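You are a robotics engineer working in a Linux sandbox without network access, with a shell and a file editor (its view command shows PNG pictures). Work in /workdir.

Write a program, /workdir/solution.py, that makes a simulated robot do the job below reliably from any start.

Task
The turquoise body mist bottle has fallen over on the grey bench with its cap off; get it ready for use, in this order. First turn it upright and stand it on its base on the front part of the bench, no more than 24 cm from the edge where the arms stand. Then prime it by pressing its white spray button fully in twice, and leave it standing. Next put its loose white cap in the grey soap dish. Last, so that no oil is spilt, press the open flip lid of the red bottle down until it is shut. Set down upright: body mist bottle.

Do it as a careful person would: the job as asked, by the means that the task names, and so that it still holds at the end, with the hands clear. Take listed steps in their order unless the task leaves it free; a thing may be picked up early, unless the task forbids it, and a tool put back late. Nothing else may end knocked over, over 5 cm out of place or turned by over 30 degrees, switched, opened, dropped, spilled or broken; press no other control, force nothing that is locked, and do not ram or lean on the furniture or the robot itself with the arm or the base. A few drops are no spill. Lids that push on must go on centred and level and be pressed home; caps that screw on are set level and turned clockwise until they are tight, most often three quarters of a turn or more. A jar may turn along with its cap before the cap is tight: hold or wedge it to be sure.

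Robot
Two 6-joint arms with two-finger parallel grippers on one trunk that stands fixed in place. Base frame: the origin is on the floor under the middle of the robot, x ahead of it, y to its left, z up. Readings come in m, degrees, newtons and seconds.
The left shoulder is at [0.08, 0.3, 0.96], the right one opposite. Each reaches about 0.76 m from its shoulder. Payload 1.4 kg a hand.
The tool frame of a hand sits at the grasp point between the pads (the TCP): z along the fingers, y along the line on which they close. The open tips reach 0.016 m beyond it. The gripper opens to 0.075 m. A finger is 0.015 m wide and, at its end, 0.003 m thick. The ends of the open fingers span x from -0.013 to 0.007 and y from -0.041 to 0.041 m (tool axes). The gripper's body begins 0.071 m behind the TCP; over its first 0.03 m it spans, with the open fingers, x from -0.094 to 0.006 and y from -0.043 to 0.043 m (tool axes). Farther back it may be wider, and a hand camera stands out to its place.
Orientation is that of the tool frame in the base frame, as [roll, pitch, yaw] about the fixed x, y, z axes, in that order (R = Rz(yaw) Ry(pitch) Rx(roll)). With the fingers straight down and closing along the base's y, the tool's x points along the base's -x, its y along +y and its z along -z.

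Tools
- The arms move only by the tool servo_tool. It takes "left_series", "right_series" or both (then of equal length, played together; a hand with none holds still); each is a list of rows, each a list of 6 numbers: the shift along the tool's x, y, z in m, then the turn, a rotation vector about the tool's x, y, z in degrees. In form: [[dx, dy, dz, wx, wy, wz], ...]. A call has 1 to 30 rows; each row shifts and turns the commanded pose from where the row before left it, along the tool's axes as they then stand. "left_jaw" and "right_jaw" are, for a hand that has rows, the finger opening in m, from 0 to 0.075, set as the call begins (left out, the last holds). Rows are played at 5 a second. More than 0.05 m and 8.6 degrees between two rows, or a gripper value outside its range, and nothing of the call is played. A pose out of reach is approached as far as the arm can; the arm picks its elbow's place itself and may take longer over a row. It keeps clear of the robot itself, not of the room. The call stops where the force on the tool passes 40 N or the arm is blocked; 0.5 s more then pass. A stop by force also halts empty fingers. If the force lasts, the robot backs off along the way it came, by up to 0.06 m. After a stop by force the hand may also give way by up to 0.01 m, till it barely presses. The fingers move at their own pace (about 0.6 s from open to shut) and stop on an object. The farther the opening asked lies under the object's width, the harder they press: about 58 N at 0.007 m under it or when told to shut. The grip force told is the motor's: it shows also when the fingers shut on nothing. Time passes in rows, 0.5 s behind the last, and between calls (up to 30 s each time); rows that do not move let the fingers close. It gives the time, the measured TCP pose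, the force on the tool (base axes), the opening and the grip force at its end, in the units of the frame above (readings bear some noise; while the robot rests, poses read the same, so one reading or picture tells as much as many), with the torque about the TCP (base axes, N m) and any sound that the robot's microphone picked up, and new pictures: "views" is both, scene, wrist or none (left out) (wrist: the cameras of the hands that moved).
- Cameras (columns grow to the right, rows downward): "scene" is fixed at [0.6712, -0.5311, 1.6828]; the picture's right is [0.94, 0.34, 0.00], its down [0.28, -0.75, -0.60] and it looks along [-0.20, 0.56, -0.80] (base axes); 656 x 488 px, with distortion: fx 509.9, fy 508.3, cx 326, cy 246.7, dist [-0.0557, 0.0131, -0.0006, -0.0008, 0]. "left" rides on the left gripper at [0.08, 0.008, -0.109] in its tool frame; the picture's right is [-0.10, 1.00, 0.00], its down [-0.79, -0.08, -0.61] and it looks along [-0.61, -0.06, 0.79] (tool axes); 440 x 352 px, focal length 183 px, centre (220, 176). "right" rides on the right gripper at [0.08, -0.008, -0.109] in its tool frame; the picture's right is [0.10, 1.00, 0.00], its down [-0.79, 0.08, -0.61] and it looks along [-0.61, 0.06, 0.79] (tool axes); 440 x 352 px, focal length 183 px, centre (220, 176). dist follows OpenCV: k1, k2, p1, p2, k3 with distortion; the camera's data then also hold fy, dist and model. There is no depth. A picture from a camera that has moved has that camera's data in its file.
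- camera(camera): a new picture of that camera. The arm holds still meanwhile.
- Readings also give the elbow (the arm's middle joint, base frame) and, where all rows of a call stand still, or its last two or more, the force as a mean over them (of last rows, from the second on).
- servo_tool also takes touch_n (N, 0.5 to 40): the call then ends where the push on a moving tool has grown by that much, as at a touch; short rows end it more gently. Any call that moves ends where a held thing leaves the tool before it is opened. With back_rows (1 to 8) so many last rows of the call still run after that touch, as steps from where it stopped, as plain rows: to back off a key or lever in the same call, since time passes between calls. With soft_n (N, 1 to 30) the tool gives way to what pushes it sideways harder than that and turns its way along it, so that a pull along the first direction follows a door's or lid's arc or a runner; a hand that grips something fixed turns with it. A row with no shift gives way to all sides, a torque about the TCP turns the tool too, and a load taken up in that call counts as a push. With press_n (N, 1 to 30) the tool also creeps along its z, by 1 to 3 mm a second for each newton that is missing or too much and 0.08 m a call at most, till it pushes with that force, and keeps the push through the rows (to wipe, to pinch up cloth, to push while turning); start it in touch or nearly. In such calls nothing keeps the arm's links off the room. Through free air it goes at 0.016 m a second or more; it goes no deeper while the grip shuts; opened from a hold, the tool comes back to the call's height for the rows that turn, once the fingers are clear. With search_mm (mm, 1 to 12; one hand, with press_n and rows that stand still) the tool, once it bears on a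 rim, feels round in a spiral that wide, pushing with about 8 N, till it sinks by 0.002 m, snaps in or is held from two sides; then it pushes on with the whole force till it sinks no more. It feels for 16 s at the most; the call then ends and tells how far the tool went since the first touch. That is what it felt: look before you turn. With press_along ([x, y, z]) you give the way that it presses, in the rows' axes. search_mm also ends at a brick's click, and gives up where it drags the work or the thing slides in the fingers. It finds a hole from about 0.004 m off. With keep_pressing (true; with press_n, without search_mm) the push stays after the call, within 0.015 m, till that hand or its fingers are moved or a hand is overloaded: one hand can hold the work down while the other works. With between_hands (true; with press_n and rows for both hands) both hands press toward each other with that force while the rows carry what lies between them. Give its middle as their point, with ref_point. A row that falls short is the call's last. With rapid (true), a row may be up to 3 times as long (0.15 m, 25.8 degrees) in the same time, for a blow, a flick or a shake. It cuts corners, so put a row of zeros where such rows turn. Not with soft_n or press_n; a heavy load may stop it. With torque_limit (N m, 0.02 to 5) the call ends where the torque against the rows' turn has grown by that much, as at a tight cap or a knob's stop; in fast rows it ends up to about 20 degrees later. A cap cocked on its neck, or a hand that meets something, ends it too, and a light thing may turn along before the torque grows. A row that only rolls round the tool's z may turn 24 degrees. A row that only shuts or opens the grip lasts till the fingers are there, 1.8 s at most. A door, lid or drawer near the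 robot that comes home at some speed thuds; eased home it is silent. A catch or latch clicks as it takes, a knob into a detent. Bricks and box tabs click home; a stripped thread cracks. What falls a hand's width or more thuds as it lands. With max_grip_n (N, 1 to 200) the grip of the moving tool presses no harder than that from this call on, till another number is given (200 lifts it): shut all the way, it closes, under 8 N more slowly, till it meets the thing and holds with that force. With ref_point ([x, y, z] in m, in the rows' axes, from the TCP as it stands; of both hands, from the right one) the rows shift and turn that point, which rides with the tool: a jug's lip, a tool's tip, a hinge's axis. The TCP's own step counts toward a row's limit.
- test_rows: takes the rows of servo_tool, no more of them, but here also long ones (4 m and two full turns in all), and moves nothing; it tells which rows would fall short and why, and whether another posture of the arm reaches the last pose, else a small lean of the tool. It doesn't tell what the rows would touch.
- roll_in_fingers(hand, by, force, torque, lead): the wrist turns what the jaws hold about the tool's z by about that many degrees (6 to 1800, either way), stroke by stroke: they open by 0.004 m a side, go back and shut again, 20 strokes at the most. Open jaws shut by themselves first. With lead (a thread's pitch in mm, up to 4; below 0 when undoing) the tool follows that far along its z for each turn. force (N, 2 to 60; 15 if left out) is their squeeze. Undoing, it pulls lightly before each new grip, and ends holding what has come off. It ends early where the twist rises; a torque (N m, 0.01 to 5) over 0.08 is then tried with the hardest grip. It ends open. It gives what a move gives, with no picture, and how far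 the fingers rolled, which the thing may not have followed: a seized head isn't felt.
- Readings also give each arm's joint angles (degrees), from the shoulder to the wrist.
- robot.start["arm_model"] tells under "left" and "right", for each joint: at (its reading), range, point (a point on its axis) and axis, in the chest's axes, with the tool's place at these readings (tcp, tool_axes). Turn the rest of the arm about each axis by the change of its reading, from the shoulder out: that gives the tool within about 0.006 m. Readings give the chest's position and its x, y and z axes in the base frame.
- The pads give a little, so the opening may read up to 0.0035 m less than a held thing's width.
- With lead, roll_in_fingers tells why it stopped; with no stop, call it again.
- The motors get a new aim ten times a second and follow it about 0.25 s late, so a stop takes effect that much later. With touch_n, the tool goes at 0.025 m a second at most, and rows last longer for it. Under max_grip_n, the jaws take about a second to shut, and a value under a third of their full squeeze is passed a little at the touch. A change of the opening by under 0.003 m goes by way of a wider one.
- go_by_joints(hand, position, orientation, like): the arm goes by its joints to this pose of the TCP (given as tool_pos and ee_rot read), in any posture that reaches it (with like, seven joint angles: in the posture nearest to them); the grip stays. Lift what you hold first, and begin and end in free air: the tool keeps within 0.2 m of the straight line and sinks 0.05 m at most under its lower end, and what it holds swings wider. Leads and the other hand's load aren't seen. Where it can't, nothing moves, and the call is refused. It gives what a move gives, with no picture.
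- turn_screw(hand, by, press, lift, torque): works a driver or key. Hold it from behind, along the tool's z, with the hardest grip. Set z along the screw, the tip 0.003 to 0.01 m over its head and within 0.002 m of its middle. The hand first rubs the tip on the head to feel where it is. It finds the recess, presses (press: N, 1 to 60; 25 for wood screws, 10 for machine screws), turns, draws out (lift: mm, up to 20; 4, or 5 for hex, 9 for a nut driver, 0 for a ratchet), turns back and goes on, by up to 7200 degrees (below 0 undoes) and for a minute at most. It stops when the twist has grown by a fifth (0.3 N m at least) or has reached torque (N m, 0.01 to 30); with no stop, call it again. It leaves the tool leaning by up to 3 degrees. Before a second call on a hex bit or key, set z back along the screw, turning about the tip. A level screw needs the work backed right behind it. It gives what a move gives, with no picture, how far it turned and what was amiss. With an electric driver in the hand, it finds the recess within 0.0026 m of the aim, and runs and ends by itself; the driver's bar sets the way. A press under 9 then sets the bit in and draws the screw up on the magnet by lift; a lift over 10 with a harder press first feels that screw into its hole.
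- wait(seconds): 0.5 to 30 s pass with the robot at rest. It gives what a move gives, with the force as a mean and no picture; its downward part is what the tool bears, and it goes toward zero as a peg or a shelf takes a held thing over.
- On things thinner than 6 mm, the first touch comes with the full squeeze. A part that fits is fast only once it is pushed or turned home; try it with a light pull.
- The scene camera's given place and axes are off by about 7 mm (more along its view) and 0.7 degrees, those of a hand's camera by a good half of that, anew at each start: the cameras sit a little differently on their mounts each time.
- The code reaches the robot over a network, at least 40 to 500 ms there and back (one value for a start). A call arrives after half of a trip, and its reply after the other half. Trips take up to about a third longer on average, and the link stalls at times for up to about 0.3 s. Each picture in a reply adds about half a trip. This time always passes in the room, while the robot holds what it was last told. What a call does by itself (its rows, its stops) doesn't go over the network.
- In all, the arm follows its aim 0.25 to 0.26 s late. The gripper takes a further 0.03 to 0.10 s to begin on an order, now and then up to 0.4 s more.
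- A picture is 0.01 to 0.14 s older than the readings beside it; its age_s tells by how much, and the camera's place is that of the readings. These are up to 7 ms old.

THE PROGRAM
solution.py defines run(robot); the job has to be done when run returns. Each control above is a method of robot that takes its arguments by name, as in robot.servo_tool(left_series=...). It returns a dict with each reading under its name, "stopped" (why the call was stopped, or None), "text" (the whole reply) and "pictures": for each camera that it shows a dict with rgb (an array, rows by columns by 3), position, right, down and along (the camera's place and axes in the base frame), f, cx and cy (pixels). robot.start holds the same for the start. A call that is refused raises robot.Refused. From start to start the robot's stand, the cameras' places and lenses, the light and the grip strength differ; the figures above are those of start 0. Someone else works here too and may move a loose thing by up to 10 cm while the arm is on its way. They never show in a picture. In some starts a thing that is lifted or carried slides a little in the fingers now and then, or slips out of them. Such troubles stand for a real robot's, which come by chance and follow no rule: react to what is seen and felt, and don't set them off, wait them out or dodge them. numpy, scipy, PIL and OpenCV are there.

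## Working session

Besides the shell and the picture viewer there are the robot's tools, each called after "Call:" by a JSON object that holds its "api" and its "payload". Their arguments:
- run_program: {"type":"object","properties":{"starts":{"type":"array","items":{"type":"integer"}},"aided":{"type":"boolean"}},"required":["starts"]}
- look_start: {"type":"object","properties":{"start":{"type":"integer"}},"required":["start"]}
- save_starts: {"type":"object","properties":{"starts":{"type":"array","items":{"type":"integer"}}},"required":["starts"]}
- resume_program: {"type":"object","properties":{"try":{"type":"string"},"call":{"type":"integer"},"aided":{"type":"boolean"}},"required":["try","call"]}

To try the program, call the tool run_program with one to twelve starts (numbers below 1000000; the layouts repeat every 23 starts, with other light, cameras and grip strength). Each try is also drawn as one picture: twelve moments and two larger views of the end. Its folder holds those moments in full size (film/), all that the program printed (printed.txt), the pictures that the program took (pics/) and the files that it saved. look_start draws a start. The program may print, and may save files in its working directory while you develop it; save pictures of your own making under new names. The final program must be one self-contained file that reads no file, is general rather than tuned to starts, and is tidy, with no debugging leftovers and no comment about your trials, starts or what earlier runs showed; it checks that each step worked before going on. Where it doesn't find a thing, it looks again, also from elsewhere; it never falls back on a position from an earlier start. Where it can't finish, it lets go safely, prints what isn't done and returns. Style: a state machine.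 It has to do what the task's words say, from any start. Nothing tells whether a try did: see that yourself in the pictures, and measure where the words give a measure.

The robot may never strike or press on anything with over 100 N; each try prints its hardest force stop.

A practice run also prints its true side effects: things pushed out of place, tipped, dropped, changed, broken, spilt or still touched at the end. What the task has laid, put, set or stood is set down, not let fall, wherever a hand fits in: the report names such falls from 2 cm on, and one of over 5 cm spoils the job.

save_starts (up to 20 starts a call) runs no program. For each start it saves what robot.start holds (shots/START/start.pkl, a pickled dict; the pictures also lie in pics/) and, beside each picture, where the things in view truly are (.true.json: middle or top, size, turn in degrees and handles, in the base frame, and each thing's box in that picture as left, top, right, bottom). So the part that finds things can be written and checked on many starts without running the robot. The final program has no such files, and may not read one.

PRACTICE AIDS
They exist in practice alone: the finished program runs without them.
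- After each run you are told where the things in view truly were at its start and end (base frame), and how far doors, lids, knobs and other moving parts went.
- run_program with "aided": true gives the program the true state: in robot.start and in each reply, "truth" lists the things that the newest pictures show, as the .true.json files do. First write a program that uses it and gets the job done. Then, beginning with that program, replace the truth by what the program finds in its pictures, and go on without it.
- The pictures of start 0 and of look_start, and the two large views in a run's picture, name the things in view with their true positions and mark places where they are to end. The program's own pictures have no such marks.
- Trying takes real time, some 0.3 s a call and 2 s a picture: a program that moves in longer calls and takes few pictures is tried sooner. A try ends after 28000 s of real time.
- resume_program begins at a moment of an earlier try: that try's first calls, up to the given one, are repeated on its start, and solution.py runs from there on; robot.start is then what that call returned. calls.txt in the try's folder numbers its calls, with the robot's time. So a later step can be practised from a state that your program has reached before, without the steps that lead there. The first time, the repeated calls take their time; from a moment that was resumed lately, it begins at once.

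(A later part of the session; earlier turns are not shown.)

```bash
cd /workdir && cat dev/t40.py && cat dev/mk.sh && ls runs | tail -40 && cat dev/p3_things.py
```

```text
from dv import *
from PIL import Image
def pic(f):
    d=json.load(open(f[:-4]+'.json')); d['rgb']=np.asarray(Image.open(f).convert('RGB')); return d
if __name__=='__main__':
  run,lo,hi=sys.argv[1],int(sys.argv[2]),int(sys.argv[3])
  for f in sorted(glob.glob('../runs/%s/pics/*.png'%run)):
    n=int(os.path.basename(f)[:3])
    if lo<=n<=hi:
        v=View(pic(f)); loose='scene' not in f; o=os.path.basename(f)[:-4]
        for th in (DISH,CAP):
            for s in search(v,th,loose)[:1+(th is CAP)]:
                if merit(s)>.3: o+=' | %s t%d m%.2f seen%.2f %s'%(th.name[-4:],s.stance.tilt,merit(s),s.seen,np.round(middle_of(s)*1000).astype(int))
        print(o)
#!/bin/bash
cd /workdir/dev
if [ "$1" = final ]; then cat p[0-9]_*.py > ../solution.py; else (cat p[0-9]_*.py; sed "s/ONLY_STEPS/[$1]/" tail.py) > ../solution.py; fi
python3 -c "import ast;ast.parse(open('/workdir/solution.py').read())"
040_start79
040_start80
040_start81
040_start82
040_start83
040_start84
040_start85
040_start86
040_start87
040_start88
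040_start89
040_start90
041_start1080
041_start201
041_start2191
041_start305
041_start3302
041_start412
041_start4413
041_start523
041_start634
041_start747
041_start858
041_start969
042_start10079
042_start21180
042_start32291
042_start43402
042_start54513
042_start5524
042_start65624
042_start6635
042_start76735
042_start7746
042_start8857
042_start9968
043_start3302
043_start5524
043_start7746
044_start5524


# ---------------------------------------------------------------- the things

MIST_RADIUS, MIST_HEIGHT = 0.0225, 0.181
NECK_RADIUS, NECK_HEIGHT = 0.0122, 0.14
CAP_RADIUS, CAP_HEIGHT = 0.0162, 0.049
SOAP_TOP = 0.016
HINGE = np.array([0.0, 0.016, 0.164])
LID_THICKNESS = 0.0116

MIST_NECK = [Loft([(NECK_HEIGHT, NECK_RADIUS), (0.1607, NECK_RADIUS)], "any", ("hidden", "same"),
                  step=0.002),
             Loft([(0.169, 0.008), (MIST_HEIGHT, 0.008)], "any", step=0.002)]
MIST_PARTS = [Loft([(0.0072, 0.0222), (0.132, MIST_RADIUS)], "teal", ("other", "other")),
              *MIST_NECK]
# Seen along its length, as it is in the hand, the label shows no colour.
MIST_HELD = [Loft([(0.001, MIST_RADIUS), (0.135, MIST_RADIUS)], "any", step=0.008), *MIST_NECK]
CAP_RINGS = [(0.0, CAP_RADIUS), (CAP_HEIGHT, CAP_RADIUS)]
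CAP_INSIDE = grid(span(0.006, 0.006), span(0.006, 0.006), np.linspace(0.008, 0.04, 5))
SOAP = Loft([(0.012, 0.031, 0.0173), (0.0135, 0.031, 0.0173)], "pink", power=2.55,
            pose=Pose(np.zeros(3), axes(6)))
DISH_RINGS = [(0.002, 0.0493, 0.0331), (0.024, 0.0625, 0.0446)]
DISH_PARTS = [Loft(DISH_RINGS, "any", ("hidden", "any"), 5.0), SOAP]
# From near by, the rim shows as a light band with two edges.
INNER_RIM = [(0.023, 0.0602, 0.0423), (0.024, 0.0602, 0.0423)]
DISH_NEAR = [Loft(DISH_RINGS, "any", ("hidden", "light"), 5.0), SOAP,
             Loft(INNER_RIM, "dark", ("hidden", "dark"), 5.0)]
OIL_RINGS = [(0.001, 0.0234, 0.0137), (0.04, 0.0272, 0.0172), (0.09, 0.0289, 0.0179),
             (0.12, 0.0301, 0.0179), (0.138, 0.0284, 0.0173), (0.153, 0.0239, 0.0143),
             (0.163, 0.0234, 0.0125)]
OIL_BODY = Loft(OIL_RINGS, "red", power=3.1)


def oil_parts(opening):
    """The red bottle with its lid open by this angle."""
    if not opening:
        return [Loft(OIL_RINGS + [(HINGE[2] + LID_THICKNESS, 0.0229, 0.0145)], "red", power=3.0)]
    lid = Pose(HINGE, rot([-np.radians(opening), 0, 0])) @ ORIGIN.shifted([0, -HINGE[1], 0])
    rings = [(0.0, 0.0229, 0.015), (LID_THICKNESS, 0.0229, 0.015)]
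    return [OIL_BODY, Loft(rings, "red", power=2.6, pose=lid)]


# A way to rest: the parts seen, the thing's height over the bench and its tilt, the azimuths
# worth trying, and the point of the thing on which the patch of its colour is centred.
Stance = namedtuple("Stance", "parts lift tilt azimuths marker")
# radius and height bound the thing and balls fill it; slack is how far its patch of colour may
# lie from its marker; a sighting needs the merit sure if it may be anywhere, and likely if it is
# near an earlier one; turns are rotation vectors by which it may differ from that one.
Thing = namedtuple("Thing", "name colour stances radius height balls slack sure likely turns")
Sighting = namedtuple("Sighting", "thing stance pose support seen")

MIST = Thing(
    "body mist bottle", is_teal,
    [Stance(MIST_PARTS, 0.0, 0, [0], (0, 0, 0.07)),
     Stance(MIST_PARTS, MIST_RADIUS, 90, range(0, 360, 12), (0, 0, 0.07))],
    MIST_RADIUS, MIST_HEIGHT,
    np.r_[grid([0], [0], np.linspace(0.02, 0.12, 6), [0.024]),
          [(0, 0, 0.15, 0.014), (0, 0, 0.172, 0.01)]],
    0.04, 0.62, 0.57, grid(span(4, 4), span(4, 4), [0]))
CAP = Thing(
    "cap", is_white,
    [Stance([Loft(CAP_RINGS, "any", ("same", "light"), step=0.003)], 0.0, 0, [0], (0, 0, 0.045)),
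     Stance([Loft(CAP_RINGS, "light", ("other", "same"), step=0.003)], CAP_RADIUS, 90,
            range(0, 360, 20), (0, 0, 0.025))],
    CAP_RADIUS, CAP_HEIGHT, grid([0], [0], (0.015, 0.034), [0.018]), 0.018, 0.55, 0.45, [(0, 0, 0)])
DISH = Thing(
    "soap dish", is_pink, [Stance(DISH_PARTS, 0.0, 0, range(0, 180, 12), (0, 0, 0.014))],
    0.07, 0.024, grid(span(0.051, 0.017), span(0.034, 0.017), [0.012], [0.013]),
    0.025, 0.46, 0.38, grid([0], [0], span(5, 5)))
OIL = Thing(
    "red bottle", is_red,
    [Stance(oil_parts(opening), 0.0, 0, range(0, 360 if opening else 180, 20), (0, 0, 0.095))
     for opening in (0, 30, 60)],
    0.032, 0.2, grid((-0.012, 0.012), [0], np.linspace(0.02, 0.18, 8), [0.021]),
    0.04, 0.5, 0.4, grid([0], [0], (0, 180)))


def placed(balls, pose):
    return np.c_[pose.at(balls[:, :3]), balls[:, 3]]


def gripped_radius(thing, hold):
    """A thing's radius between the pads, given its pose in the tool frame."""
    return NECK_RADIUS if hold.inverse().p[2] > NECK_HEIGHT else thing.radius


def in_work_area(p):
    """Whether a place is ahead of the robot and about within the reach of a shoulder."""
    return p[0] > 0.4 and abs(p[1]) < 0.65 and np.hypot(p[0] - 0.08, abs(p[1]) - 0.3) < 0.8


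def middle_of(sighting):
    return sighting.pose.at([0, 0, sighting.thing.height / 2])


def apart(one, other):
    return norm(middle_of(one) - middle_of(other))


def refine(view, thing, stance, pose, loose):
    """Fit a thing near a pose. With loose its height and tilt may be off too, as a hand sees it."""
    level, lean = (0.012, 3.0) if loose else (0.003, 0.7)
    symmetric = len(stance.azimuths) == 1
    leeway = (0.015, 0.015, level, lean, lean, 0.1 if symmetric else 10.0)
    pose, support, seen = fit(view, stance.parts, pose, leeway, pivot=(0, 0, thing.height / 2))
    if thing is CAP:
        pixels = view.project(pose.at(CAP_INSIDE))
        support *= np.mean(is_pale(view.colours(pixels)) | ~view.sees(pixels))
        support *= 0.88 if stance.tilt else 1.0     # any light streak resembles a lying cap
    return Sighting(thing, stance, pose, support, seen)


def merit(sighting):
    """The support of a sighting, less where much of the thing is out of sight."""
    return sighting.support * min(1.0, 0.3 + sighting.seen)


def rivals(guesses):
    """The best few guesses (score, stance, pose), with the best that point quite another way."""
    guesses = sorted(guesses, key=lambda guess: -guess[0])
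    chosen, rest = guesses[:3], guesses[3:]
    for least in (60, 120):
        turns = [angle_between(guess[2].R[:, 2], chosen[0][2].R[:, 2]) for guess in rest]
        chosen += [guess for guess, turn in zip(rest, turns) if least < turn <= least + 60][:1]
    return chosen


def search(view, thing, loose=False):
    """Sightings of a thing at the patches of its colour, the best first."""
    sightings = []
    for blob in view.blobs(thing.colour, 20)[:30]:
        guesses = []
        for stance in thing.stances:
            for azimuth in stance.azimuths:
                pose = Pose(np.zeros(3), axes(azimuth, stance.tilt))
                marker = pose.at(stance.marker)
                spot = view.on_level(blob.mean(0), view.level + stance.lift + marker[2])[0]
                scale = view.focal[0] / norm(spot - view.frame.p)
                share = len(blob) / (2 * thing.radius * thing.height * scale ** 2)
                near_enough = scale * min(thing.radius, 0.0185) > 6.5
                if in_work_area(spot) and near_enough and 0.08 < share < 2.0:
                    steps = span(thing.slack, max(0.003, 2.0 / scale))
                    guesses += [(score, stance, moved) for score, moved in best_shifts(
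                        view, stance.parts, pose.shifted(spot - marker), grid(steps, steps, [0]))]
        for _, stance, pose in rivals(guesses):
            sighting = refine(view, thing, stance, pose, loose)
            corners = np.concatenate([part.corners for part in stance.parts])
            explained = covered(view.project(sighting.pose.at(corners)), blob, -2.0).mean()
            sightings.append(sighting._replace(support=sighting.support * (0.5 + 0.5 * explained)))
    return sorted(sightings, key=merit, reverse=True)


def find_edge(view):
    """The x of the bench's front edge: the last long straight edge before its bare top."""
    xs, ys = np.arange(0.34, 0.7, 0.002), span(0.55, 0.01)
    scores = np.zeros(len(xs))
    for slant in span(0.06, 0.005):
        points = grid(xs, ys, [BENCH_Z]).reshape(len(xs), len(ys), 3)
        points[..., 0] += slant * points[..., 1]
        inner, outer = (view.project(points + [x, 0, 0]) for x in (0.004, -0.004))
        clear = clarity(edge_strength("any", view.colours(inner), view.colours(outer)))
        seen = view.sees(inner)
        scores = np.maximum(scores, (clear * seen).sum(1) / np.maximum(seen.sum(1), len(ys) / 3))
    peaks = np.nonzero((scores >= np.roll(scores, 1)) & (scores >= np.roll(scores, -1))
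                       & (scores > 0.8 * scores.max()) & (scores > 0.45))[0]
    return float(xs[peaks[-1]]) if len(peaks) else None


def is_upright(sighting):
    return sighting.stance.tilt == 0


def levelled(sighting, height=None):
    """The sighting's pose, turned about this height or its middle to the tilt of its stance."""
    R, tilt = sighting.pose.R, sighting.stance.tilt
    want = axes(azimuth_of(R[:, 2]), tilt)[:, 2]
    pivot = (height or sighting.thing.height / 2) * UP
    R = turn_between(R[:, 2], want) @ R
    return Pose(sighting.pose.at(pivot) - R @ pivot, R)


def track(view, sighting, reach):
    """A new sighting from a hand's camera, within reach of an earlier one and rather near than far.

    The hand may be turned by some degrees from how it is read, which shows on a long thing.
    """
    thing, pose, middle = sighting.thing, levelled(sighting), middle_of(sighting)
    sight = turn_between(UP, unit(middle - view.frame.p))
    steps = span(reach, 2.5 * norm(middle - view.frame.p) / view.focal[0])
    shifts = grid(steps, steps, span(0.75 * reach, 0.007)) @ sight.T
    stances = [stance for stance in thing.stances if stance.tilt == sighting.stance.tilt]

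    def nearness(point):
        return 1 - 0.08 * (norm(point - middle) / reach) ** 2

    guesses = []
    for stance, turn in product(stances, rot(np.radians(thing.turns) @ pose.R.T)):
        turned = Pose(middle + turn @ (pose.p - middle), turn @ pose.R)
        found = best_shifts(view, stance.parts, turned, shifts, 3 + 40 // len(thing.turns), 2.4)
        guesses += [(score * nearness(middle + moved.p - turned.p), stance, moved)
                    for score, moved in found]
    guesses.sort(key=lambda guess: -guess[0])
    starts = [guess[1:] for guess in guesses[:12]] + [(sighting.stance, sighting.pose)]
    return max((refine(view, thing, *start, True) for start in starts),
               key=lambda seen: merit(seen) * nearness(middle_of(seen)))


def track_held(view, sighting, tool):
    """A new sighting of a thing that may have slid or swung between the pads."""
    parts, guesses = MIST_HELD if sighting.thing is MIST else sighting.stance.parts, []
    shifts = grid(span(0.03, 0.002), [0], span(0.03, 0.002)) @ tool.R.T
    for turn in np.radians(span(24, 6)):
        swing = rot(turn * tool.R[:, 1])
        swung = Pose(tool.p + swing @ (sighting.pose.p - tool.p), swing @ sighting.pose.R)
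        guesses += best_shifts(view, parts, swung, shifts)
    guesses.sort(key=lambda guess: -guess[0])
    fits = [fit(view, parts, pose, (0.006, 0.001, 0.006, 1.0, 5.0, 1.0), pose.local(tool.p), tool.R)
            for pose in [sighting.pose] + [pose for _, pose in guesses[:3]]]
    best = max(fits[1:], key=lambda found: found.support)
    return Sighting(*sighting[:2], *(best if best.support > fits[0].support + 0.08 else fits[0]))


def soap_top(view, dish):
    """The middle of the soap's top, which may have slid in the dish, with the dish's axes."""
    starts = best_shifts(view, DISH_NEAR, dish.pose, grid(*[span(0.008, 0.002)] * 3), 5, 1.5, 0.003)
    fits = [fit(view, DISH_NEAR, pose, (0.01,) * 3 + (3.0, 3.0, 8.0), reaches=(4, 3, 2.5, 2, 2))
            for _, pose in [(0.0, dish.pose)] + starts]
    pose = max(fits, key=lambda found: found.support).pose
    slides = grid(span(0.02, 0.002), span(0.02, 0.002), [0]) @ pose.R.T
    starts = best_shifts(view, [SOAP], pose, slides)
    soap = fit(view, [SOAP], starts[0][1] if starts else pose,
               (0.004, 0.004, 0.0001, 0.01, 0.01, 10.0), frame=pose.R)
    return Pose((soap.pose if soap.support > 0.4 else pose).at(SOAP_TOP * UP), pose.R)


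def is_in_dish(cap, dish):
    """Whether the cap is within the dish's rim, where one on the bench cannot be."""
    x, y, _ = dish.pose.local(middle_of(cap))
    return bool(abs(x) < 0.066 and abs(y) < 0.049)


def lid_opening(view, pose):
    """By how many degrees the red bottle's lid is open, and the bottle's pose that goes with it."""
    fits = {opening: fit(view, oil_parts(opening), pose, (0.004,) * 3 + (1.5, 1.5, 4.0), HINGE)
            for opening in range(0, 91, 10)}
    opening = max(fits, key=lambda opening: fits[opening].support)
    return opening, fits[opening].pose


def hinge_seen(view, pose):
    """Where the red bottle's hinge is, should the bottle have leant over from this pose."""
    leans = [pose @ Pose(np.zeros(3), rot([lean, 0, 0])) for lean in np.radians(span(6, 1.5))]
    leeway = (0.001, 0.001, 0.001, 1.0, 0.5, 1.0)
    fits = [fit(view, [OIL_BODY], lean, leeway, frame=pose.R, reaches=(4, 3, 2.5))
            for lean in leans]
    return max(fits, key=lambda found: found.support).pose.at(HINGE)
```

```bash
cd /workdir && cat dev/p2_view.py
```

```text
# ---------------------------------------------------------------- pictures

class View:
    """A picture with its camera and the bench's level; hidden lists solids that are in its way."""

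    def __init__(self, picture, frame=None, hidden=(), level=BENCH_Z):
        rgb = np.asarray(picture["rgb"], np.float32)
        self.rgb = cv2.GaussianBlur(rgb, (0, 0), 0.7)
        self.height, self.width = rgb.shape[:2]
        self.frame, self.level = frame or camera_frame(picture), level
        self.focal = np.array([picture["f"], picture.get("fy", picture["f"])], float)
        self.centre = np.array([picture["cx"], picture["cy"]], float) - 0.5
        self.dist = np.array(picture.get("dist", np.zeros(5)), float)
        self.free = np.zeros((self.height, self.width), np.uint8)
        self.free[3:-3, 3:-3] = 1
        for corners in hidden:
            hull = cv2.convexHull(self.project(corners).round().astype(np.int32))
            cv2.fillConvexPoly(self.free, hull, 0)
            cv2.polylines(self.free, [hull], True, 0, 5)
        self.balance()

    def balance(self):
        """Take the colour cast out, so that the bench looks grey."""
        pixels = self.project(grid(0.7 + span(0.16, 0.02), span(0.5, 0.02), [self.level]))
        samples = self.colours(pixels)[self.sees(pixels)] + 1
        if len(samples) >= 30:
            cast = np.median(samples / samples.mean(1, keepdims=True), 0)
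            self.rgb = self.rgb / np.clip(cast, 0.85, 1.15).astype(np.float32)

    def without(self, balls):
        """The same picture with these balls masked."""
        other = copy(self)
        other.free = self.free.copy()
        depths = self.frame.local(balls[:, :3])[:, 2]
        for pixel, depth, radius in zip(self.project(balls[:, :3]), depths, balls[:, 3]):
            if depth > radius:
                size = int(self.focal[0] * radius / depth)
                cv2.circle(other.free, tuple(map(int, pixel)), size, 0, -1)
        return other

    def project(self, points):
        local = self.frame.local(points)
        xy = np.clip(local[..., :2] / np.maximum(local[..., 2:], 1e-3), -3.0, 3.0)
        x, y = xy[..., 0], xy[..., 1]
        k1, k2, p1, p2, k3 = self.dist
        r2 = x * x + y * y
        gain = 1 + r2 * (k1 + r2 * (k2 + r2 * k3))
        bent = np.stack([x * gain + 2 * p1 * x * y + p2 * (r2 + 2 * x * x),
                         y * gain + 2 * p2 * x * y + p1 * (r2 + 2 * y * y)], -1)
        return bent * self.focal + self.centre

    def on_level(self, pixels, z):
        """Where the rays through these pixels meet the level z."""
        (fx, fy), (cx, cy) = self.focal, self.centre
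        matrix = np.array([[fx, 0, cx], [0, fy, cy], [0, 0, 1]])
        xy = cv2.undistortPoints(np.reshape(pixels, (-1, 1, 2)).astype(float), matrix, self.dist)
        rays = np.c_[xy.reshape(-1, 2), np.ones(len(xy))] @ self.frame.R.T
        return self.frame.p + rays * (z - self.frame.p[2]) / np.minimum(rays[:, 2:], -1e-3)

    def colours(self, pixels):
        """Colours at an array of pixel positions."""
        flat = np.reshape(pixels, (-1, 2)).astype(np.float32)
        rows = np.resize(flat, (len(flat) // 4096 + 1, min(len(flat), 4096), 2))
        found = cv2.remap(self.rgb, rows, None, cv2.INTER_LINEAR, borderMode=cv2.BORDER_REPLICATE)
        return found.reshape(-1, 3)[:len(flat)].reshape(np.shape(pixels)[:-1] + (3,))

    def sees(self, pixels):
        column = np.clip(np.round(pixels[..., 0]), 0, self.width - 1).astype(int)
        row = np.clip(np.round(pixels[..., 1]), 0, self.height - 1).astype(int)
        return self.free[row, column] > 0

    def blobs(self, test, least):
        """Pixel lists of the patches whose colour passes the test, the largest first."""
        mask = (test(self.rgb) & (self.free > 0)).astype(np.uint8)
        mask = cv2.morphologyEx(mask, cv2.MORPH_CLOSE, np.ones((3, 3), np.uint8))
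        count, labels, stats, _ = cv2.connectedComponentsWithStats(mask)
        order = sorted(range(1, count), key=lambda k: -stats[k, cv2.CC_STAT_AREA])
        return [np.argwhere(labels == k)[:, ::-1] for k in order
                if stats[k, cv2.CC_STAT_AREA] >= least]


def camera_frame(picture):
    R = np.array([picture["right"], picture["down"], picture["along"]], float).T
    return Pose(np.array(picture["position"], float), Rotation.from_matrix(R).as_matrix())


def channels(rgb):
    return np.moveaxis(rgb, -1, 0)


def is_teal(rgb):
    r, g, b = channels(rgb)
    return (np.minimum(g, b) > 1.3 * r + 8) & (b < 1.5 * g) & (g < 1.35 * b)


def is_red(rgb):
    r, g, b = channels(rgb)
    return r > 2.0 * np.maximum(g, b) + 10


def is_pink(rgb):
    r, g, b = channels(rgb)
    return (r > 1.07 * g) & (r < 1.5 * g) & (b > 0.9 * g) & stands_out(rgb)


def is_clutter(rgb):
    """Strong yellows and greens, which none of the job's things has."""
    r, g, b = channels(rgb)
    return ((g > 1.7 * b + 15) & (g > 0.55 * r)) | (g > 1.3 * np.maximum(r, b) + 8)


def is_pale(rgb):
    r, g, b = channels(rgb)
    return (np.abs(r - g) < 0.15 * g) & (b > 0.9 * g) & (b < 1.4 * g)


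def is_white(rgb):
    r, g, b = channels(rgb)
    near_clutter = cv2.dilate(is_clutter(rgb).astype(np.uint8), np.ones((25, 25), np.uint8)) > 0
    return ((np.abs(r - g) < 0.08 * g) & (b > 0.97 * g) & (b < 1.3 * g) & stands_out(rgb)
            & ~near_clutter)


def stands_out(rgb):
    """Where a picture is brighter than the surroundings."""
    level = np.clip(rgb.mean(-1), 0, 255).astype(np.uint8)
    return level > 1.2 * cv2.medianBlur(level, 61)


def edge_strength(kind, inner, outer):
    """How clearly the step from the inner to the outer colour is an edge of this kind."""
    r, g, b = channels(inner - outer)
    if kind == "teal":
        return np.maximum((g + b) / 2 - r, 0) / 8
    if kind == "red":
        return np.maximum(r - g, 0) / 12
    if kind == "pink":
        return np.maximum(r - g, 0) / 5
    level = (inner + outer).mean(-1) / 2 + 20
    if kind == "dark":
        return np.maximum(-(r + g + b) / 3, 0) / (0.1 * level)
    if kind == "light":
        return np.maximum(b, 0) / (0.08 * level)
    return np.sqrt((r * r + g * g + b * b) / 3) / (0.08 * level)


# ---------------------------------------------------------------- outlines

Outline = namedtuple("Outline", "points normals kinds")


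class Loft:
    """A convex solid along z, given by rings of (height, half width[, half depth]).

    kind names the edge that its outline makes. ends tells how each end looks: "same" as the
    wall, "other" (a change of colour), "hidden" (no edge there), or a kind of edge of its own.
    """

    def __init__(self, rings, kind, ends=("same", "same"), power=2.0, pose=ORIGIN, step=0.004):
        rings = np.array([(ring[0], ring[1], ring[-1]) for ring in rings])
        z = np.linspace(rings[0, 0], rings[-1, 0], max(2, round(np.ptp(rings[:, 0]) / step) + 1))
        width, depth = (np.interp(z, rings[:, 0], rings[:, k]) for k in (1, 2))
        angle = np.linspace(0, 2 * np.pi, 48, endpoint=False)
        c, s = np.cos(angle), np.sin(angle)
        radius = (np.abs(c) ** power + np.abs(s) ** power) ** (-1 / power)
        mesh = np.stack([np.outer(width, c * radius), np.outer(depth, s * radius),
                         np.outer(z, np.ones(48))], -1)
        self.mesh = pose.at(mesh)
        self.round = unit(np.roll(self.mesh, -1, 1) - np.roll(self.mesh, 1, 1))
        self.along = unit(np.gradient(self.mesh, axis=0))
        self.normal = unit(np.cross(self.round, self.along))
        self.axis, self.kind, self.ends = pose.R[:, 2], kind, ends
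        self.corners = self.mesh.reshape(-1, 3)
        self.middle = self.corners.mean(0)

    def hides(self, other, eye):
        """Whether the other part's edges are lost where this part lies behind or before them."""
        if "pink" in (self.kind, other.kind):
            return False
        return other.kind == "red" or norm(self.middle - eye) < norm(other.middle - eye)

    def edges(self, eye):
        """Groups of (points, tangents, outward directions, kind) on the outline from the eye."""
        facing = np.sum(self.normal * (eye - self.mesh), -1)
        ring, k = np.nonzero((facing > 0) != (np.roll(facing, -1, 1) > 0))
        after = (k + 1) % facing.shape[1]
        share = (facing[ring, k] / (facing[ring, k] - facing[ring, after]))[:, None]
        points, normals = (a[ring, k] * (1 - share) + a[ring, after] * share
                           for a in (self.mesh, self.normal))
        groups = [(points, np.cross(normals, eye - points), normals, self.kind)]
        for end, sign, look in zip((0, -1), (-1, 1), self.ends):
            if look == "hidden":
                continue
            points, tangents, front = self.mesh[end], self.round[end], facing[end] > 0
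            radial = unit(points - points.mean(0))
            lengthwise = sign * self.along[end]
            open_to_eye = sign * self.axis @ (eye - points.mean(0)) > 0
            if not open_to_eye or look == "other":
                groups.append((points[front], tangents[front], lengthwise[front], self.kind))
            elif look == "same":
                groups.append((points[~front], tangents[~front], radial[~front], self.kind))
            else:
                groups.append((points, tangents, radial, look))
        return groups


def covered(hull_pixels, pixels, margin=1.0):
    """Which pixels lie inside the hull of the others by more than the margin."""
    hull = cv2.convexHull(hull_pixels.astype(np.float32))[:, 0]
    inward = unit(np.roll(hull, -1, 0) - hull)[:, ::-1] * [-1, 1]
    return (pixels @ inward.T - np.sum(hull * inward, 1)).min(1) > margin


def picture_normals(view, points, tangents, outward):
    pixels = view.project(points)
    along = unit(view.project(points + 1e-4 * unit(tangents)) - pixels)
    normals = along[:, ::-1] * [1, -1]
    out = view.project(points + 1e-4 * outward) - pixels
    return normals * np.where(np.sum(normals * out, 1) < 0, -1, 1)[:, None]


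def outline(view, parts, pose):
    """The visible outline of a thing: its points in its own frame and their picture normals."""
    eye = pose.local(view.frame.p)
    points, normals, kinds = [], [], []
    for part in parts:
        groups = part.edges(eye)
        own, tangents, outward = (np.concatenate([g[k] for g in groups]) for k in range(3))
        keep = np.ones(len(own), bool)
        for other in parts:
            if other is not part and other.hides(part, eye):
                keep &= ~covered(view.project(pose.at(other.corners)), view.project(pose.at(own)))
        points.append(own[keep])
        normals.append(picture_normals(view, pose.at(own), tangents @ pose.R.T,
                                       outward @ pose.R.T)[keep])
        kinds.append(np.concatenate([np.full(len(g[0]), g[3], "U5") for g in groups])[keep])
    return Outline(*map(np.concatenate, (points, normals, kinds)))


def response(view, line, pixels, width=1.0):
    """Edge strengths at pixels shaped (any, outline points, 2); zero where nothing is seen."""
    inner = view.colours(pixels - width * line.normals)
    outer = view.colours(pixels + width * line.normals)
    strength = np.zeros(pixels.shape[:-1])
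    for kind in set(line.kinds):
        own = line.kinds == kind
        strength[:, own] = edge_strength(kind, inner[:, own], outer[:, own])
    return strength * view.sees(pixels)


def clarity(strength):
    return strength ** 2 / (1 + strength ** 2)


def best_shifts(view, parts, pose, shifts, count=1, width=2.0, apart=0.01):
    """Of the shifted poses, those whose outline lies best on edges, with their scores.

    Edges of a thing's own colour tell more than others, and must be the stronger for it.
    """
    line = outline(view, parts, pose)
    line = Outline(*(a[::max(1, len(line.points) // 70)] for a in line))
    if not len(line.points):
        return []
    coloured, scores = np.isin(line.kinds, ("teal", "red")), []
    weights = np.where(coloured, 3.0, 1.0)
    for some in np.array_split(shifts, len(shifts) // 2000 + 1):
        pixels = view.project(pose.at(line.points) + some[:, None])
        clear = clarity(response(view, line, pixels, width) / np.where(coloured, 3.0, width))
        scores.append(clear @ weights / ((0.3 + 0.7 * view.sees(pixels)) @ weights))
    scores, found = np.concatenate(scores), []
    for _ in range(count):
        k = int(np.argmax(scores))
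        found.append((scores[k], pose.shifted(shifts[k])))
        scores[np.linalg.norm(shifts - shifts[k], axis=1) < apart] = 0
    return found


def match_edges(view, line, pixels, reach):
    """For each outline point the offset along its normal to the best edge, and its weight."""
    offsets = span(reach, 0.5)
    strength = response(view, line, pixels + offsets[:, None, None] * line.normals)
    before, here, after = strength[:-2], strength[1:-1], strength[2:]
    peaks = np.where((here >= before) & (here > after), here, 0)
    k = np.argmax(np.sqrt(peaks) * np.exp(-(offsets[1:-1, None] / reach) ** 2), 0)
    before, here, after, peak = (a[k, np.arange(len(k))] for a in (before, here, after, peaks))
    fraction = 0.5 * (after - before) / np.maximum(2 * here - before - after, 1e-6)
    return offsets[1:-1][k] + 0.5 * np.clip(fraction, -1, 1), clarity(peak)


Fit = namedtuple("Fit", "pose support seen")


def fit(view, parts, pose, leeway, pivot=(0, 0, 0), frame=ORIGIN.R, reaches=(6, 5, 4, 3, 2.5, 2.5)):
    """Refine a pose on the picture's edges.

    leeway is how far it may be expected to shift along, and turn about, the frame's axes; it
    turns about the pivot. support is the share of its visible outline that lies on edges, and
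    seen is the share of its outline that is visible.
    """
    scale = np.r_[leeway[:3], np.radians(leeway[3:])]
    centre = pose.at(pivot)

    def moved(x):
        turn = rot(frame @ (scale * x)[3:])
        return Pose(centre + frame @ (scale * x)[:3] + turn @ (pose.p - centre), turn @ pose.R)

    x = np.zeros(6)
    for reach in reaches:
        line = outline(view, parts, moved(x))
        if len(line.points) < 8:
            return Fit(pose, 0.0, 0.0)
        pixels = view.project(moved(x).at(line.points))
        offsets, weights = match_edges(view, line, pixels, reach)
        slopes = np.stack([np.sum((view.project(moved(x + 0.01 * e).at(line.points)) - pixels)
                                  * line.normals, 1) / 0.01 for e in np.eye(6)], 1)
        step = np.zeros(6)
        for _ in range(5):
            misses = offsets - slopes @ step
            weighted = slopes.T * weights / (1 + (4 * misses / reach) ** 2) ** 2
            step = np.linalg.solve(weighted @ slopes + np.eye(6), weighted @ offsets - x)
        x = x + step
    seen = view.sees(pixels)
    agree = weights * np.exp(-0.5 * (offsets - slopes @ step) ** 2)
    return Fit(moved(x), float(agree[seen].sum() / max(seen.sum(), 1)), float(seen.mean()))
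```

```bash
cd /workdir && for r in 042_start5524 042_start7746 041_start3302; do echo == $r; cat runs/$r/printed.txt; ls runs/$r; ls runs/$r/pics | tr '\n' ' '; echo; done; grep -n "camera" runs/042_start5524/calls.txt | tr '\n' ';' | cut -c1-3000
```

```text
== 042_start5524
pick_cap: no hand can take the cap to its place
pick_cap: no hand can take the cap to its place
The cap was let go in the soap dish, but no camera makes it out there.
The job is done.
calls.txt
film
film.png
pics
printed.txt
solution.py
000_left.json 000_left.png 000_right.json 000_right.png 000_scene.json 000_scene.png 006_scene.json 006_scene.png 009_left.json 009_left.png 013_left.json 013_left.png 024_left.json 024_left.png 033_left.json 033_left.png 040_scene.json 040_scene.png 043_left.json 043_left.png 046_left.json 046_left.png 050_left.json 050_left.png 060_left.json 060_left.png 073_scene.json 073_scene.png 076_right.json 076_right.png 079_right.json 079_right.png 086_right.json 086_right.png 103_scene.json 103_scene.png 105_left.json 105_left.png 106_scene.json 106_scene.png 109_right.json 109_right.png 110_scene.json 110_scene.png 115_left.json 115_left.png 116_scene.json 116_scene.png 122_right.json 122_right.png 123_scene.json 123_scene.png 126_scene.json 126_scene.png 128_left.json 128_left.png 129_scene.json 129_scene.png 132_right.json 132_right.png 133_scene.json 133_scene.png 138_left.json 138_left.png 139_scene.json 139_scene.png 145_right.json 145_right.png 146_scene.json 146_scene.png 149_scene.json 149_scene.png 151_left.json 151_left.png 152_scene.json 152_scene.png 155_right.json 155_right.png 156_scene.json 156_scene.png 160_left.json 160_left.png 161_scene.json 161_scene.png 167_right.json 167_right.png 168_scene.json 168_scene.png 173_left.json 173_left.png 174_scene.json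 174_scene.png 177_right.json 177_right.png 178_scene.json 178_scene.png 182_left.json 182_left.png 186_left.json 186_left.png 188_left.json 188_left.png 193_left.json 193_left.png 195_left.json 195_left.png 197_left.json 197_left.png 199_left.json 199_left.png 206_left.json 206_left.png 209_scene.json 209_scene.png 
== 042_start7746
The cap was let go in the soap dish, but no camera makes it out there.
The job is done.
calls.txt
film
film.png
pics
printed.txt
solution.py
000_left.json 000_left.png 000_right.json 000_right.png 000_scene.json 000_scene.png 006_scene.json 006_scene.png 009_left.json 009_left.png 013_left.json 013_left.png 023_left.json 023_left.png 035_left.json 035_left.png 042_scene.json 042_scene.png 045_left.json 045_left.png 047_left.json 047_left.png 051_left.json 051_left.png 062_left.json 062_left.png 076_scene.json 076_scene.png 078_right.json 078_right.png 081_right.json 081_right.png 087_right.json 087_right.png 101_scene.json 101_scene.png 103_left.json 103_left.png 104_scene.json 104_scene.png 107_right.json 107_right.png 108_scene.json 108_scene.png 113_left.json 113_left.png 114_scene.json 114_scene.png 120_right.json 120_right.png 121_scene.json 121_scene.png 127_left.json 127_left.png 128_scene.json 128_scene.png 133_right.json 133_right.png 134_scene.json 134_scene.png 137_left.json 137_left.png 142_left.json 142_left.png 146_left.json 146_left.png 148_left.json 148_left.png 152_left.json 152_left.png 154_left.json 154_left.png 157_left.json 157_left.png 159_left.json 159_left.png 161_left.json 161_left.png 167_left.json 167_left.png 171_scene.json 171_scene.png 
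== 041_start3302
The job is done.
calls.txt
film
film.png
pics
printed.txt
solution.py
000_left.json 000_left.png 000_right.json 000_right.png 000_scene.json 000_scene.png 006_scene.json 006_scene.png 009_left.json 009_left.png 014_left.json 014_left.png 018_left.json 018_left.png 028_left.json 028_left.png 044_left.json 044_left.png 051_scene.json 051_scene.png 053_left.json 053_left.png 058_left.json 058_left.png 060_left.json 060_left.png 063_left.json 063_left.png 073_left.json 073_left.png 088_scene.json 088_scene.png 090_left.json 090_left.png 094_left.json 094_left.png 095_scene.json 095_scene.png 098_right.json 098_right.png 102_right.json 102_right.png 104_right.json 104_right.png 110_right.json 110_right.png 126_scene.json 126_scene.png 128_left.json 128_left.png 132_left.json 132_left.png 133_scene.json 133_scene.png 136_right.json 136_right.png 141_left.json 141_left.png 143_left.json 143_left.png 147_left.json 147_left.png 152_left.json 152_left.png 154_left.json 154_left.png 157_left.json 157_left.png 159_left.json 159_left.png 161_left.json 161_left.png 168_left.json 168_left.png 171_scene.json 171_scene.png 173_left.json 173_left.png 
5:5 7.1 s camera;7:7 15.1 s camera;10:10 21.5 s camera;18:18 43.4 s camera;25:25 53.5 s camera;30:30 67.2 s camera;32:32 72.7 s camera;35:35 77.7 s camera;38:38 82.1 s camera;46:46 95.5 s camera;56:56 117.1 s camera;58:58 123.7 s camera;61:61 128.6 s camera;66:66 141.2 s camera;80:80 175.2 s camera;82:82 181.2 s camera;83:83 181.5 s camera;86:86 190.7 s camera;87:87 191.1 s camera;91:91 205.2 s camera;92:92 205.6 s camera;97:97 224.6 s camera;98:98 225.2 s camera;101:101 236.9 s camera;103:103 242.8 s camera;104:104 243.1 s camera;107:107 252.4 s camera;108:108 252.8 s camera;112:112 267.0 s camera;113:113 267.3 s camera;118:118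 286.0 s camera;119:119 286.6 s camera;122:122 299.2 s camera;124:124 305.2 s camera;125:125 305.5 s camera;128:128 315.1 s camera;129:129 315.5 s camera;133:133 330.1 s camera;134:134 330.7 s camera;139:139 350.4 s camera;140:140 351.1 s camera;145:145 368.9 s camera;146:146 369.0 s camera;149:149 382.3 s camera;150:150 382.6 s camera;154:154 399.7 s camera;157:157 405.6 s camera;159:159 408.1 s camera;164:164 418.1 s camera;166:166 420.0 s camera;168:168 422.0 s camera;170:170 423.9 s camera;176:176 433.9 s camera;179:179 443.4 s camera;
```

```bash
cd /workdir/dev && time python3 t40.py 042_start5524 70 180; echo; time python3 t40.py 042_start7746 70 136
```

```text
073_scene | dish t0 m0.82 seen1.00 [ 721 -199  862] | cap t0 m0.76 seen1.00 [ 621 -110  874] | cap t90 m0.55 seen1.00 [ 624 -107  866]
076_right | cap t90 m0.47 seen1.00 [655  18 864] | cap t90 m0.44 seen1.00 [642  15 865]
079_right
086_right
103_scene | dish t0 m0.63 seen1.00 [ 721 -199  862] | cap t0 m0.53 seen1.00 [ 731 -183  874] | cap t90 m0.52 seen1.00 [ 739 -187  866]
105_left
106_scene | dish t0 m0.63 seen1.00 [ 721 -199  862] | cap t0 m0.52 seen1.00 [ 731 -183  874] | cap t90 m0.52 seen1.00 [ 737 -185  867]
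109_right | dish t0 m0.42 seen1.00 [ 707 -194  858] | cap t0 m0.43 seen1.00 [ 702 -198  875]
110_scene | dish t0 m0.63 seen1.00 [ 721 -199  862] | cap t0 m0.53 seen1.00 [ 731 -183  874] | cap t90 m0.53 seen1.00 [ 737 -185  867]
115_left | cap t90 m0.31 seen1.00 [713 -62 867] | cap t90 m0.31 seen1.00 [707 -68 866]
116_scene | dish t0 m0.63 seen1.00 [ 721 -199  862] | cap t0 m0.54 seen1.00 [ 731 -184  874] | cap t90 m0.52 seen1.00 [ 737 -185  867]
122_right | cap t90 m0.38 seen0.35 [ 746 -188  867] | cap t90 m0.34 seen0.39 [ 745 -188  867]
123_scene | dish t0 m0.64 seen1.00 [ 721 -199  862] | cap t90 m0.53 seen1.00 [ 737 -185  867] | cap t90 m0.53 seen1.00 [ 740 -187  866]
126_scene | dish t0 m0.63 seen1.00 [ 721 -199  862] | cap t0 m0.53 seen1.00 [ 731 -183  874] | cap t90 m0.52 seen1.00 [ 737 -185  867]
128_left
129_scene | dish t0 m0.62 seen1.00 [ 721 -199  862] | cap t90 m0.53 seen1.00 [ 740 -187  866] | cap t0 m0.52 seen1.00 [ 731 -183  874]
132_right | dish t0 m0.42 seen1.00 [ 702 -193  865] | cap t0 m0.44 seen1.00 [ 705 -198  872]
133_scene | dish t0 m0.64 seen1.00 [ 721 -199  862] | cap t0 m0.53 seen1.00 [ 731 -184  874] | cap t90 m0.52 seen1.00 [ 737 -185  867]
138_left | dish t0 m0.33 seen1.00 [741 -44 858] | cap t90 m0.30 seen1.00 [710 -61 870]
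139_scene | dish t0 m0.62 seen1.00 [ 721 -199  862] | cap t0 m0.53 seen1.00 [ 731 -183  874] | cap t90 m0.53 seen1.00 [ 737 -185  867]
145_right | cap t90 m0.34 seen0.39 [ 741 -189  869] | cap t90 m0.31 seen1.00 [539  18 865]
146_scene | dish t0 m0.64 seen1.00 [ 721 -199  862] | cap t90 m0.53 seen1.00 [ 740 -187  866] | cap t0 m0.52 seen1.00 [ 731 -183  874]
149_scene | dish t0 m0.63 seen1.00 [ 721 -199  862] | cap t0 m0.53 seen1.00 [ 731 -183  874] | cap t90 m0.52 seen1.00 [ 737 -185  867]
151_left
152_scene | dish t0 m0.63 seen1.00 [ 721 -199  862] | cap t90 m0.53 seen1.00 [ 740 -187  866] | cap t0 m0.52 seen1.00 [ 731 -183  874]
155_right | dish t0 m0.40 seen1.00 [ 705 -194  860] | cap t0 m0.39 seen1.00 [ 699 -198  877]
156_scene | dish t0 m0.63 seen1.00 [ 721 -199  862] | cap t0 m0.53 seen1.00 [ 731 -183  874] | cap t90 m0.53 seen1.00 [ 737 -185  867]
160_left | dish t0 m0.30 seen1.00 [742 -46 857] | cap t90 m0.32 seen1.00 [713 -62 869] | cap t90 m0.31 seen1.00 [705 -66 870]
161_scene | dish t0 m0.63 seen1.00 [ 721 -199  862] | cap t0 m0.53 seen1.00 [ 731 -183  874] | cap t90 m0.53 seen1.00 [ 737 -185  867]
167_right | cap t90 m0.44 seen0.43 [ 733 -197  865] | cap t90 m0.42 seen0.39 [ 748 -188  866]
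168_scene | dish t0 m0.64 seen1.00 [ 721 -199  862] | cap t90 m0.53 seen1.00 [ 737 -185  867] | cap t90 m0.53 seen1.00 [ 740 -187  866]
173_left | cap t90 m0.36 seen1.00 [635 432 859] | cap t90 m0.32 seen1.00 [649 426 868]
174_scene | dish t0 m0.63 seen1.00 [ 721 -199  862] | cap t0 m0.53 seen1.00 [ 731 -183  874] | cap t90 m0.51 seen1.00 [ 739 -187  866]
177_right | dish t0 m0.52 seen1.00 [ 720 -212  848] | cap t90 m0.34 seen0.81 [ 667 -197  877] | cap t90 m0.34 seen0.80 [ 668 -197  874]
178_scene | cap t90 m0.43 seen1.00 [672 478 866] | cap t90 m0.42 seen1.00 [665 483 866]

076_scene | dish t0 m0.62 seen1.00 [ 668 -251  861] | cap t0 m0.73 seen1.00 [ 569 -163  874] | cap t90 m0.42 seen1.00 [473 386 866]
078_right | dish t0 m0.70 seen1.00 [ 701 -243  863] | cap t90 m0.43 seen1.00 [ 677 -174  868] | cap t90 m0.38 seen1.00 [ 678 -175  868]
081_right | dish t0 m0.62 seen1.00 [ 714 -249  864] | cap t90 m0.45 seen1.00 [ 704 -281  872] | cap t90 m0.42 seen1.00 [ 692 -276  871]
087_right | dish t0 m0.53 seen1.00 [ 687 -248  868]
101_scene | cap t0 m0.53 seen1.00 [ 670 -242  874] | cap t90 m0.49 seen1.00 [ 672 -249  866]
103_left
104_scene | cap t0 m0.52 seen1.00 [ 670 -242  874] | cap t90 m0.50 seen1.00 [ 672 -250  866]
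107_right | dish t0 m0.49 seen1.00 [ 688 -228  867] | cap t0 m0.48 seen1.00 [ 686 -224  876]
108_scene | cap t0 m0.52 seen1.00 [ 670 -242  874] | cap t90 m0.48 seen1.00 [ 672 -249  866]
113_left | cap t0 m0.32 seen1.00 [743 -86 875] | cap t0 m0.30 seen1.00 [ 650 -133  876]
114_scene | cap t0 m0.52 seen1.00 [ 670 -242  874] | cap t90 m0.46 seen1.00 [ 673 -248  866]
120_right | cap t90 m0.32 seen1.00 [493  26 868]
121_scene | cap t0 m0.53 seen1.00 [ 670 -242  874] | cap t90 m0.50 seen1.00 [ 672 -250  866]
127_left | cap t0 m0.48 seen0.35 [552 407 871] | cap t90 m0.40 seen0.32 [547 411 865]
128_scene | cap t0 m0.53 seen1.00 [ 670 -242  874] | cap t90 m0.50 seen1.00 [ 672 -250  866]
133_right | dish t0 m0.50 seen0.94 [ 688 -253  875] | cap t0 m0.32 seen0.88 [ 659 -224  876]
134_scene | cap t0 m0.52 seen1.00 [ 670 -242  874] | cap t90 m0.50 seen1.00 [ 672 -250  866]
real	0m25.895s
user	0m25.767s
sys	0m0.128s

real	0m6.772s
user	0m6.875s
sys	0m0.076s
```

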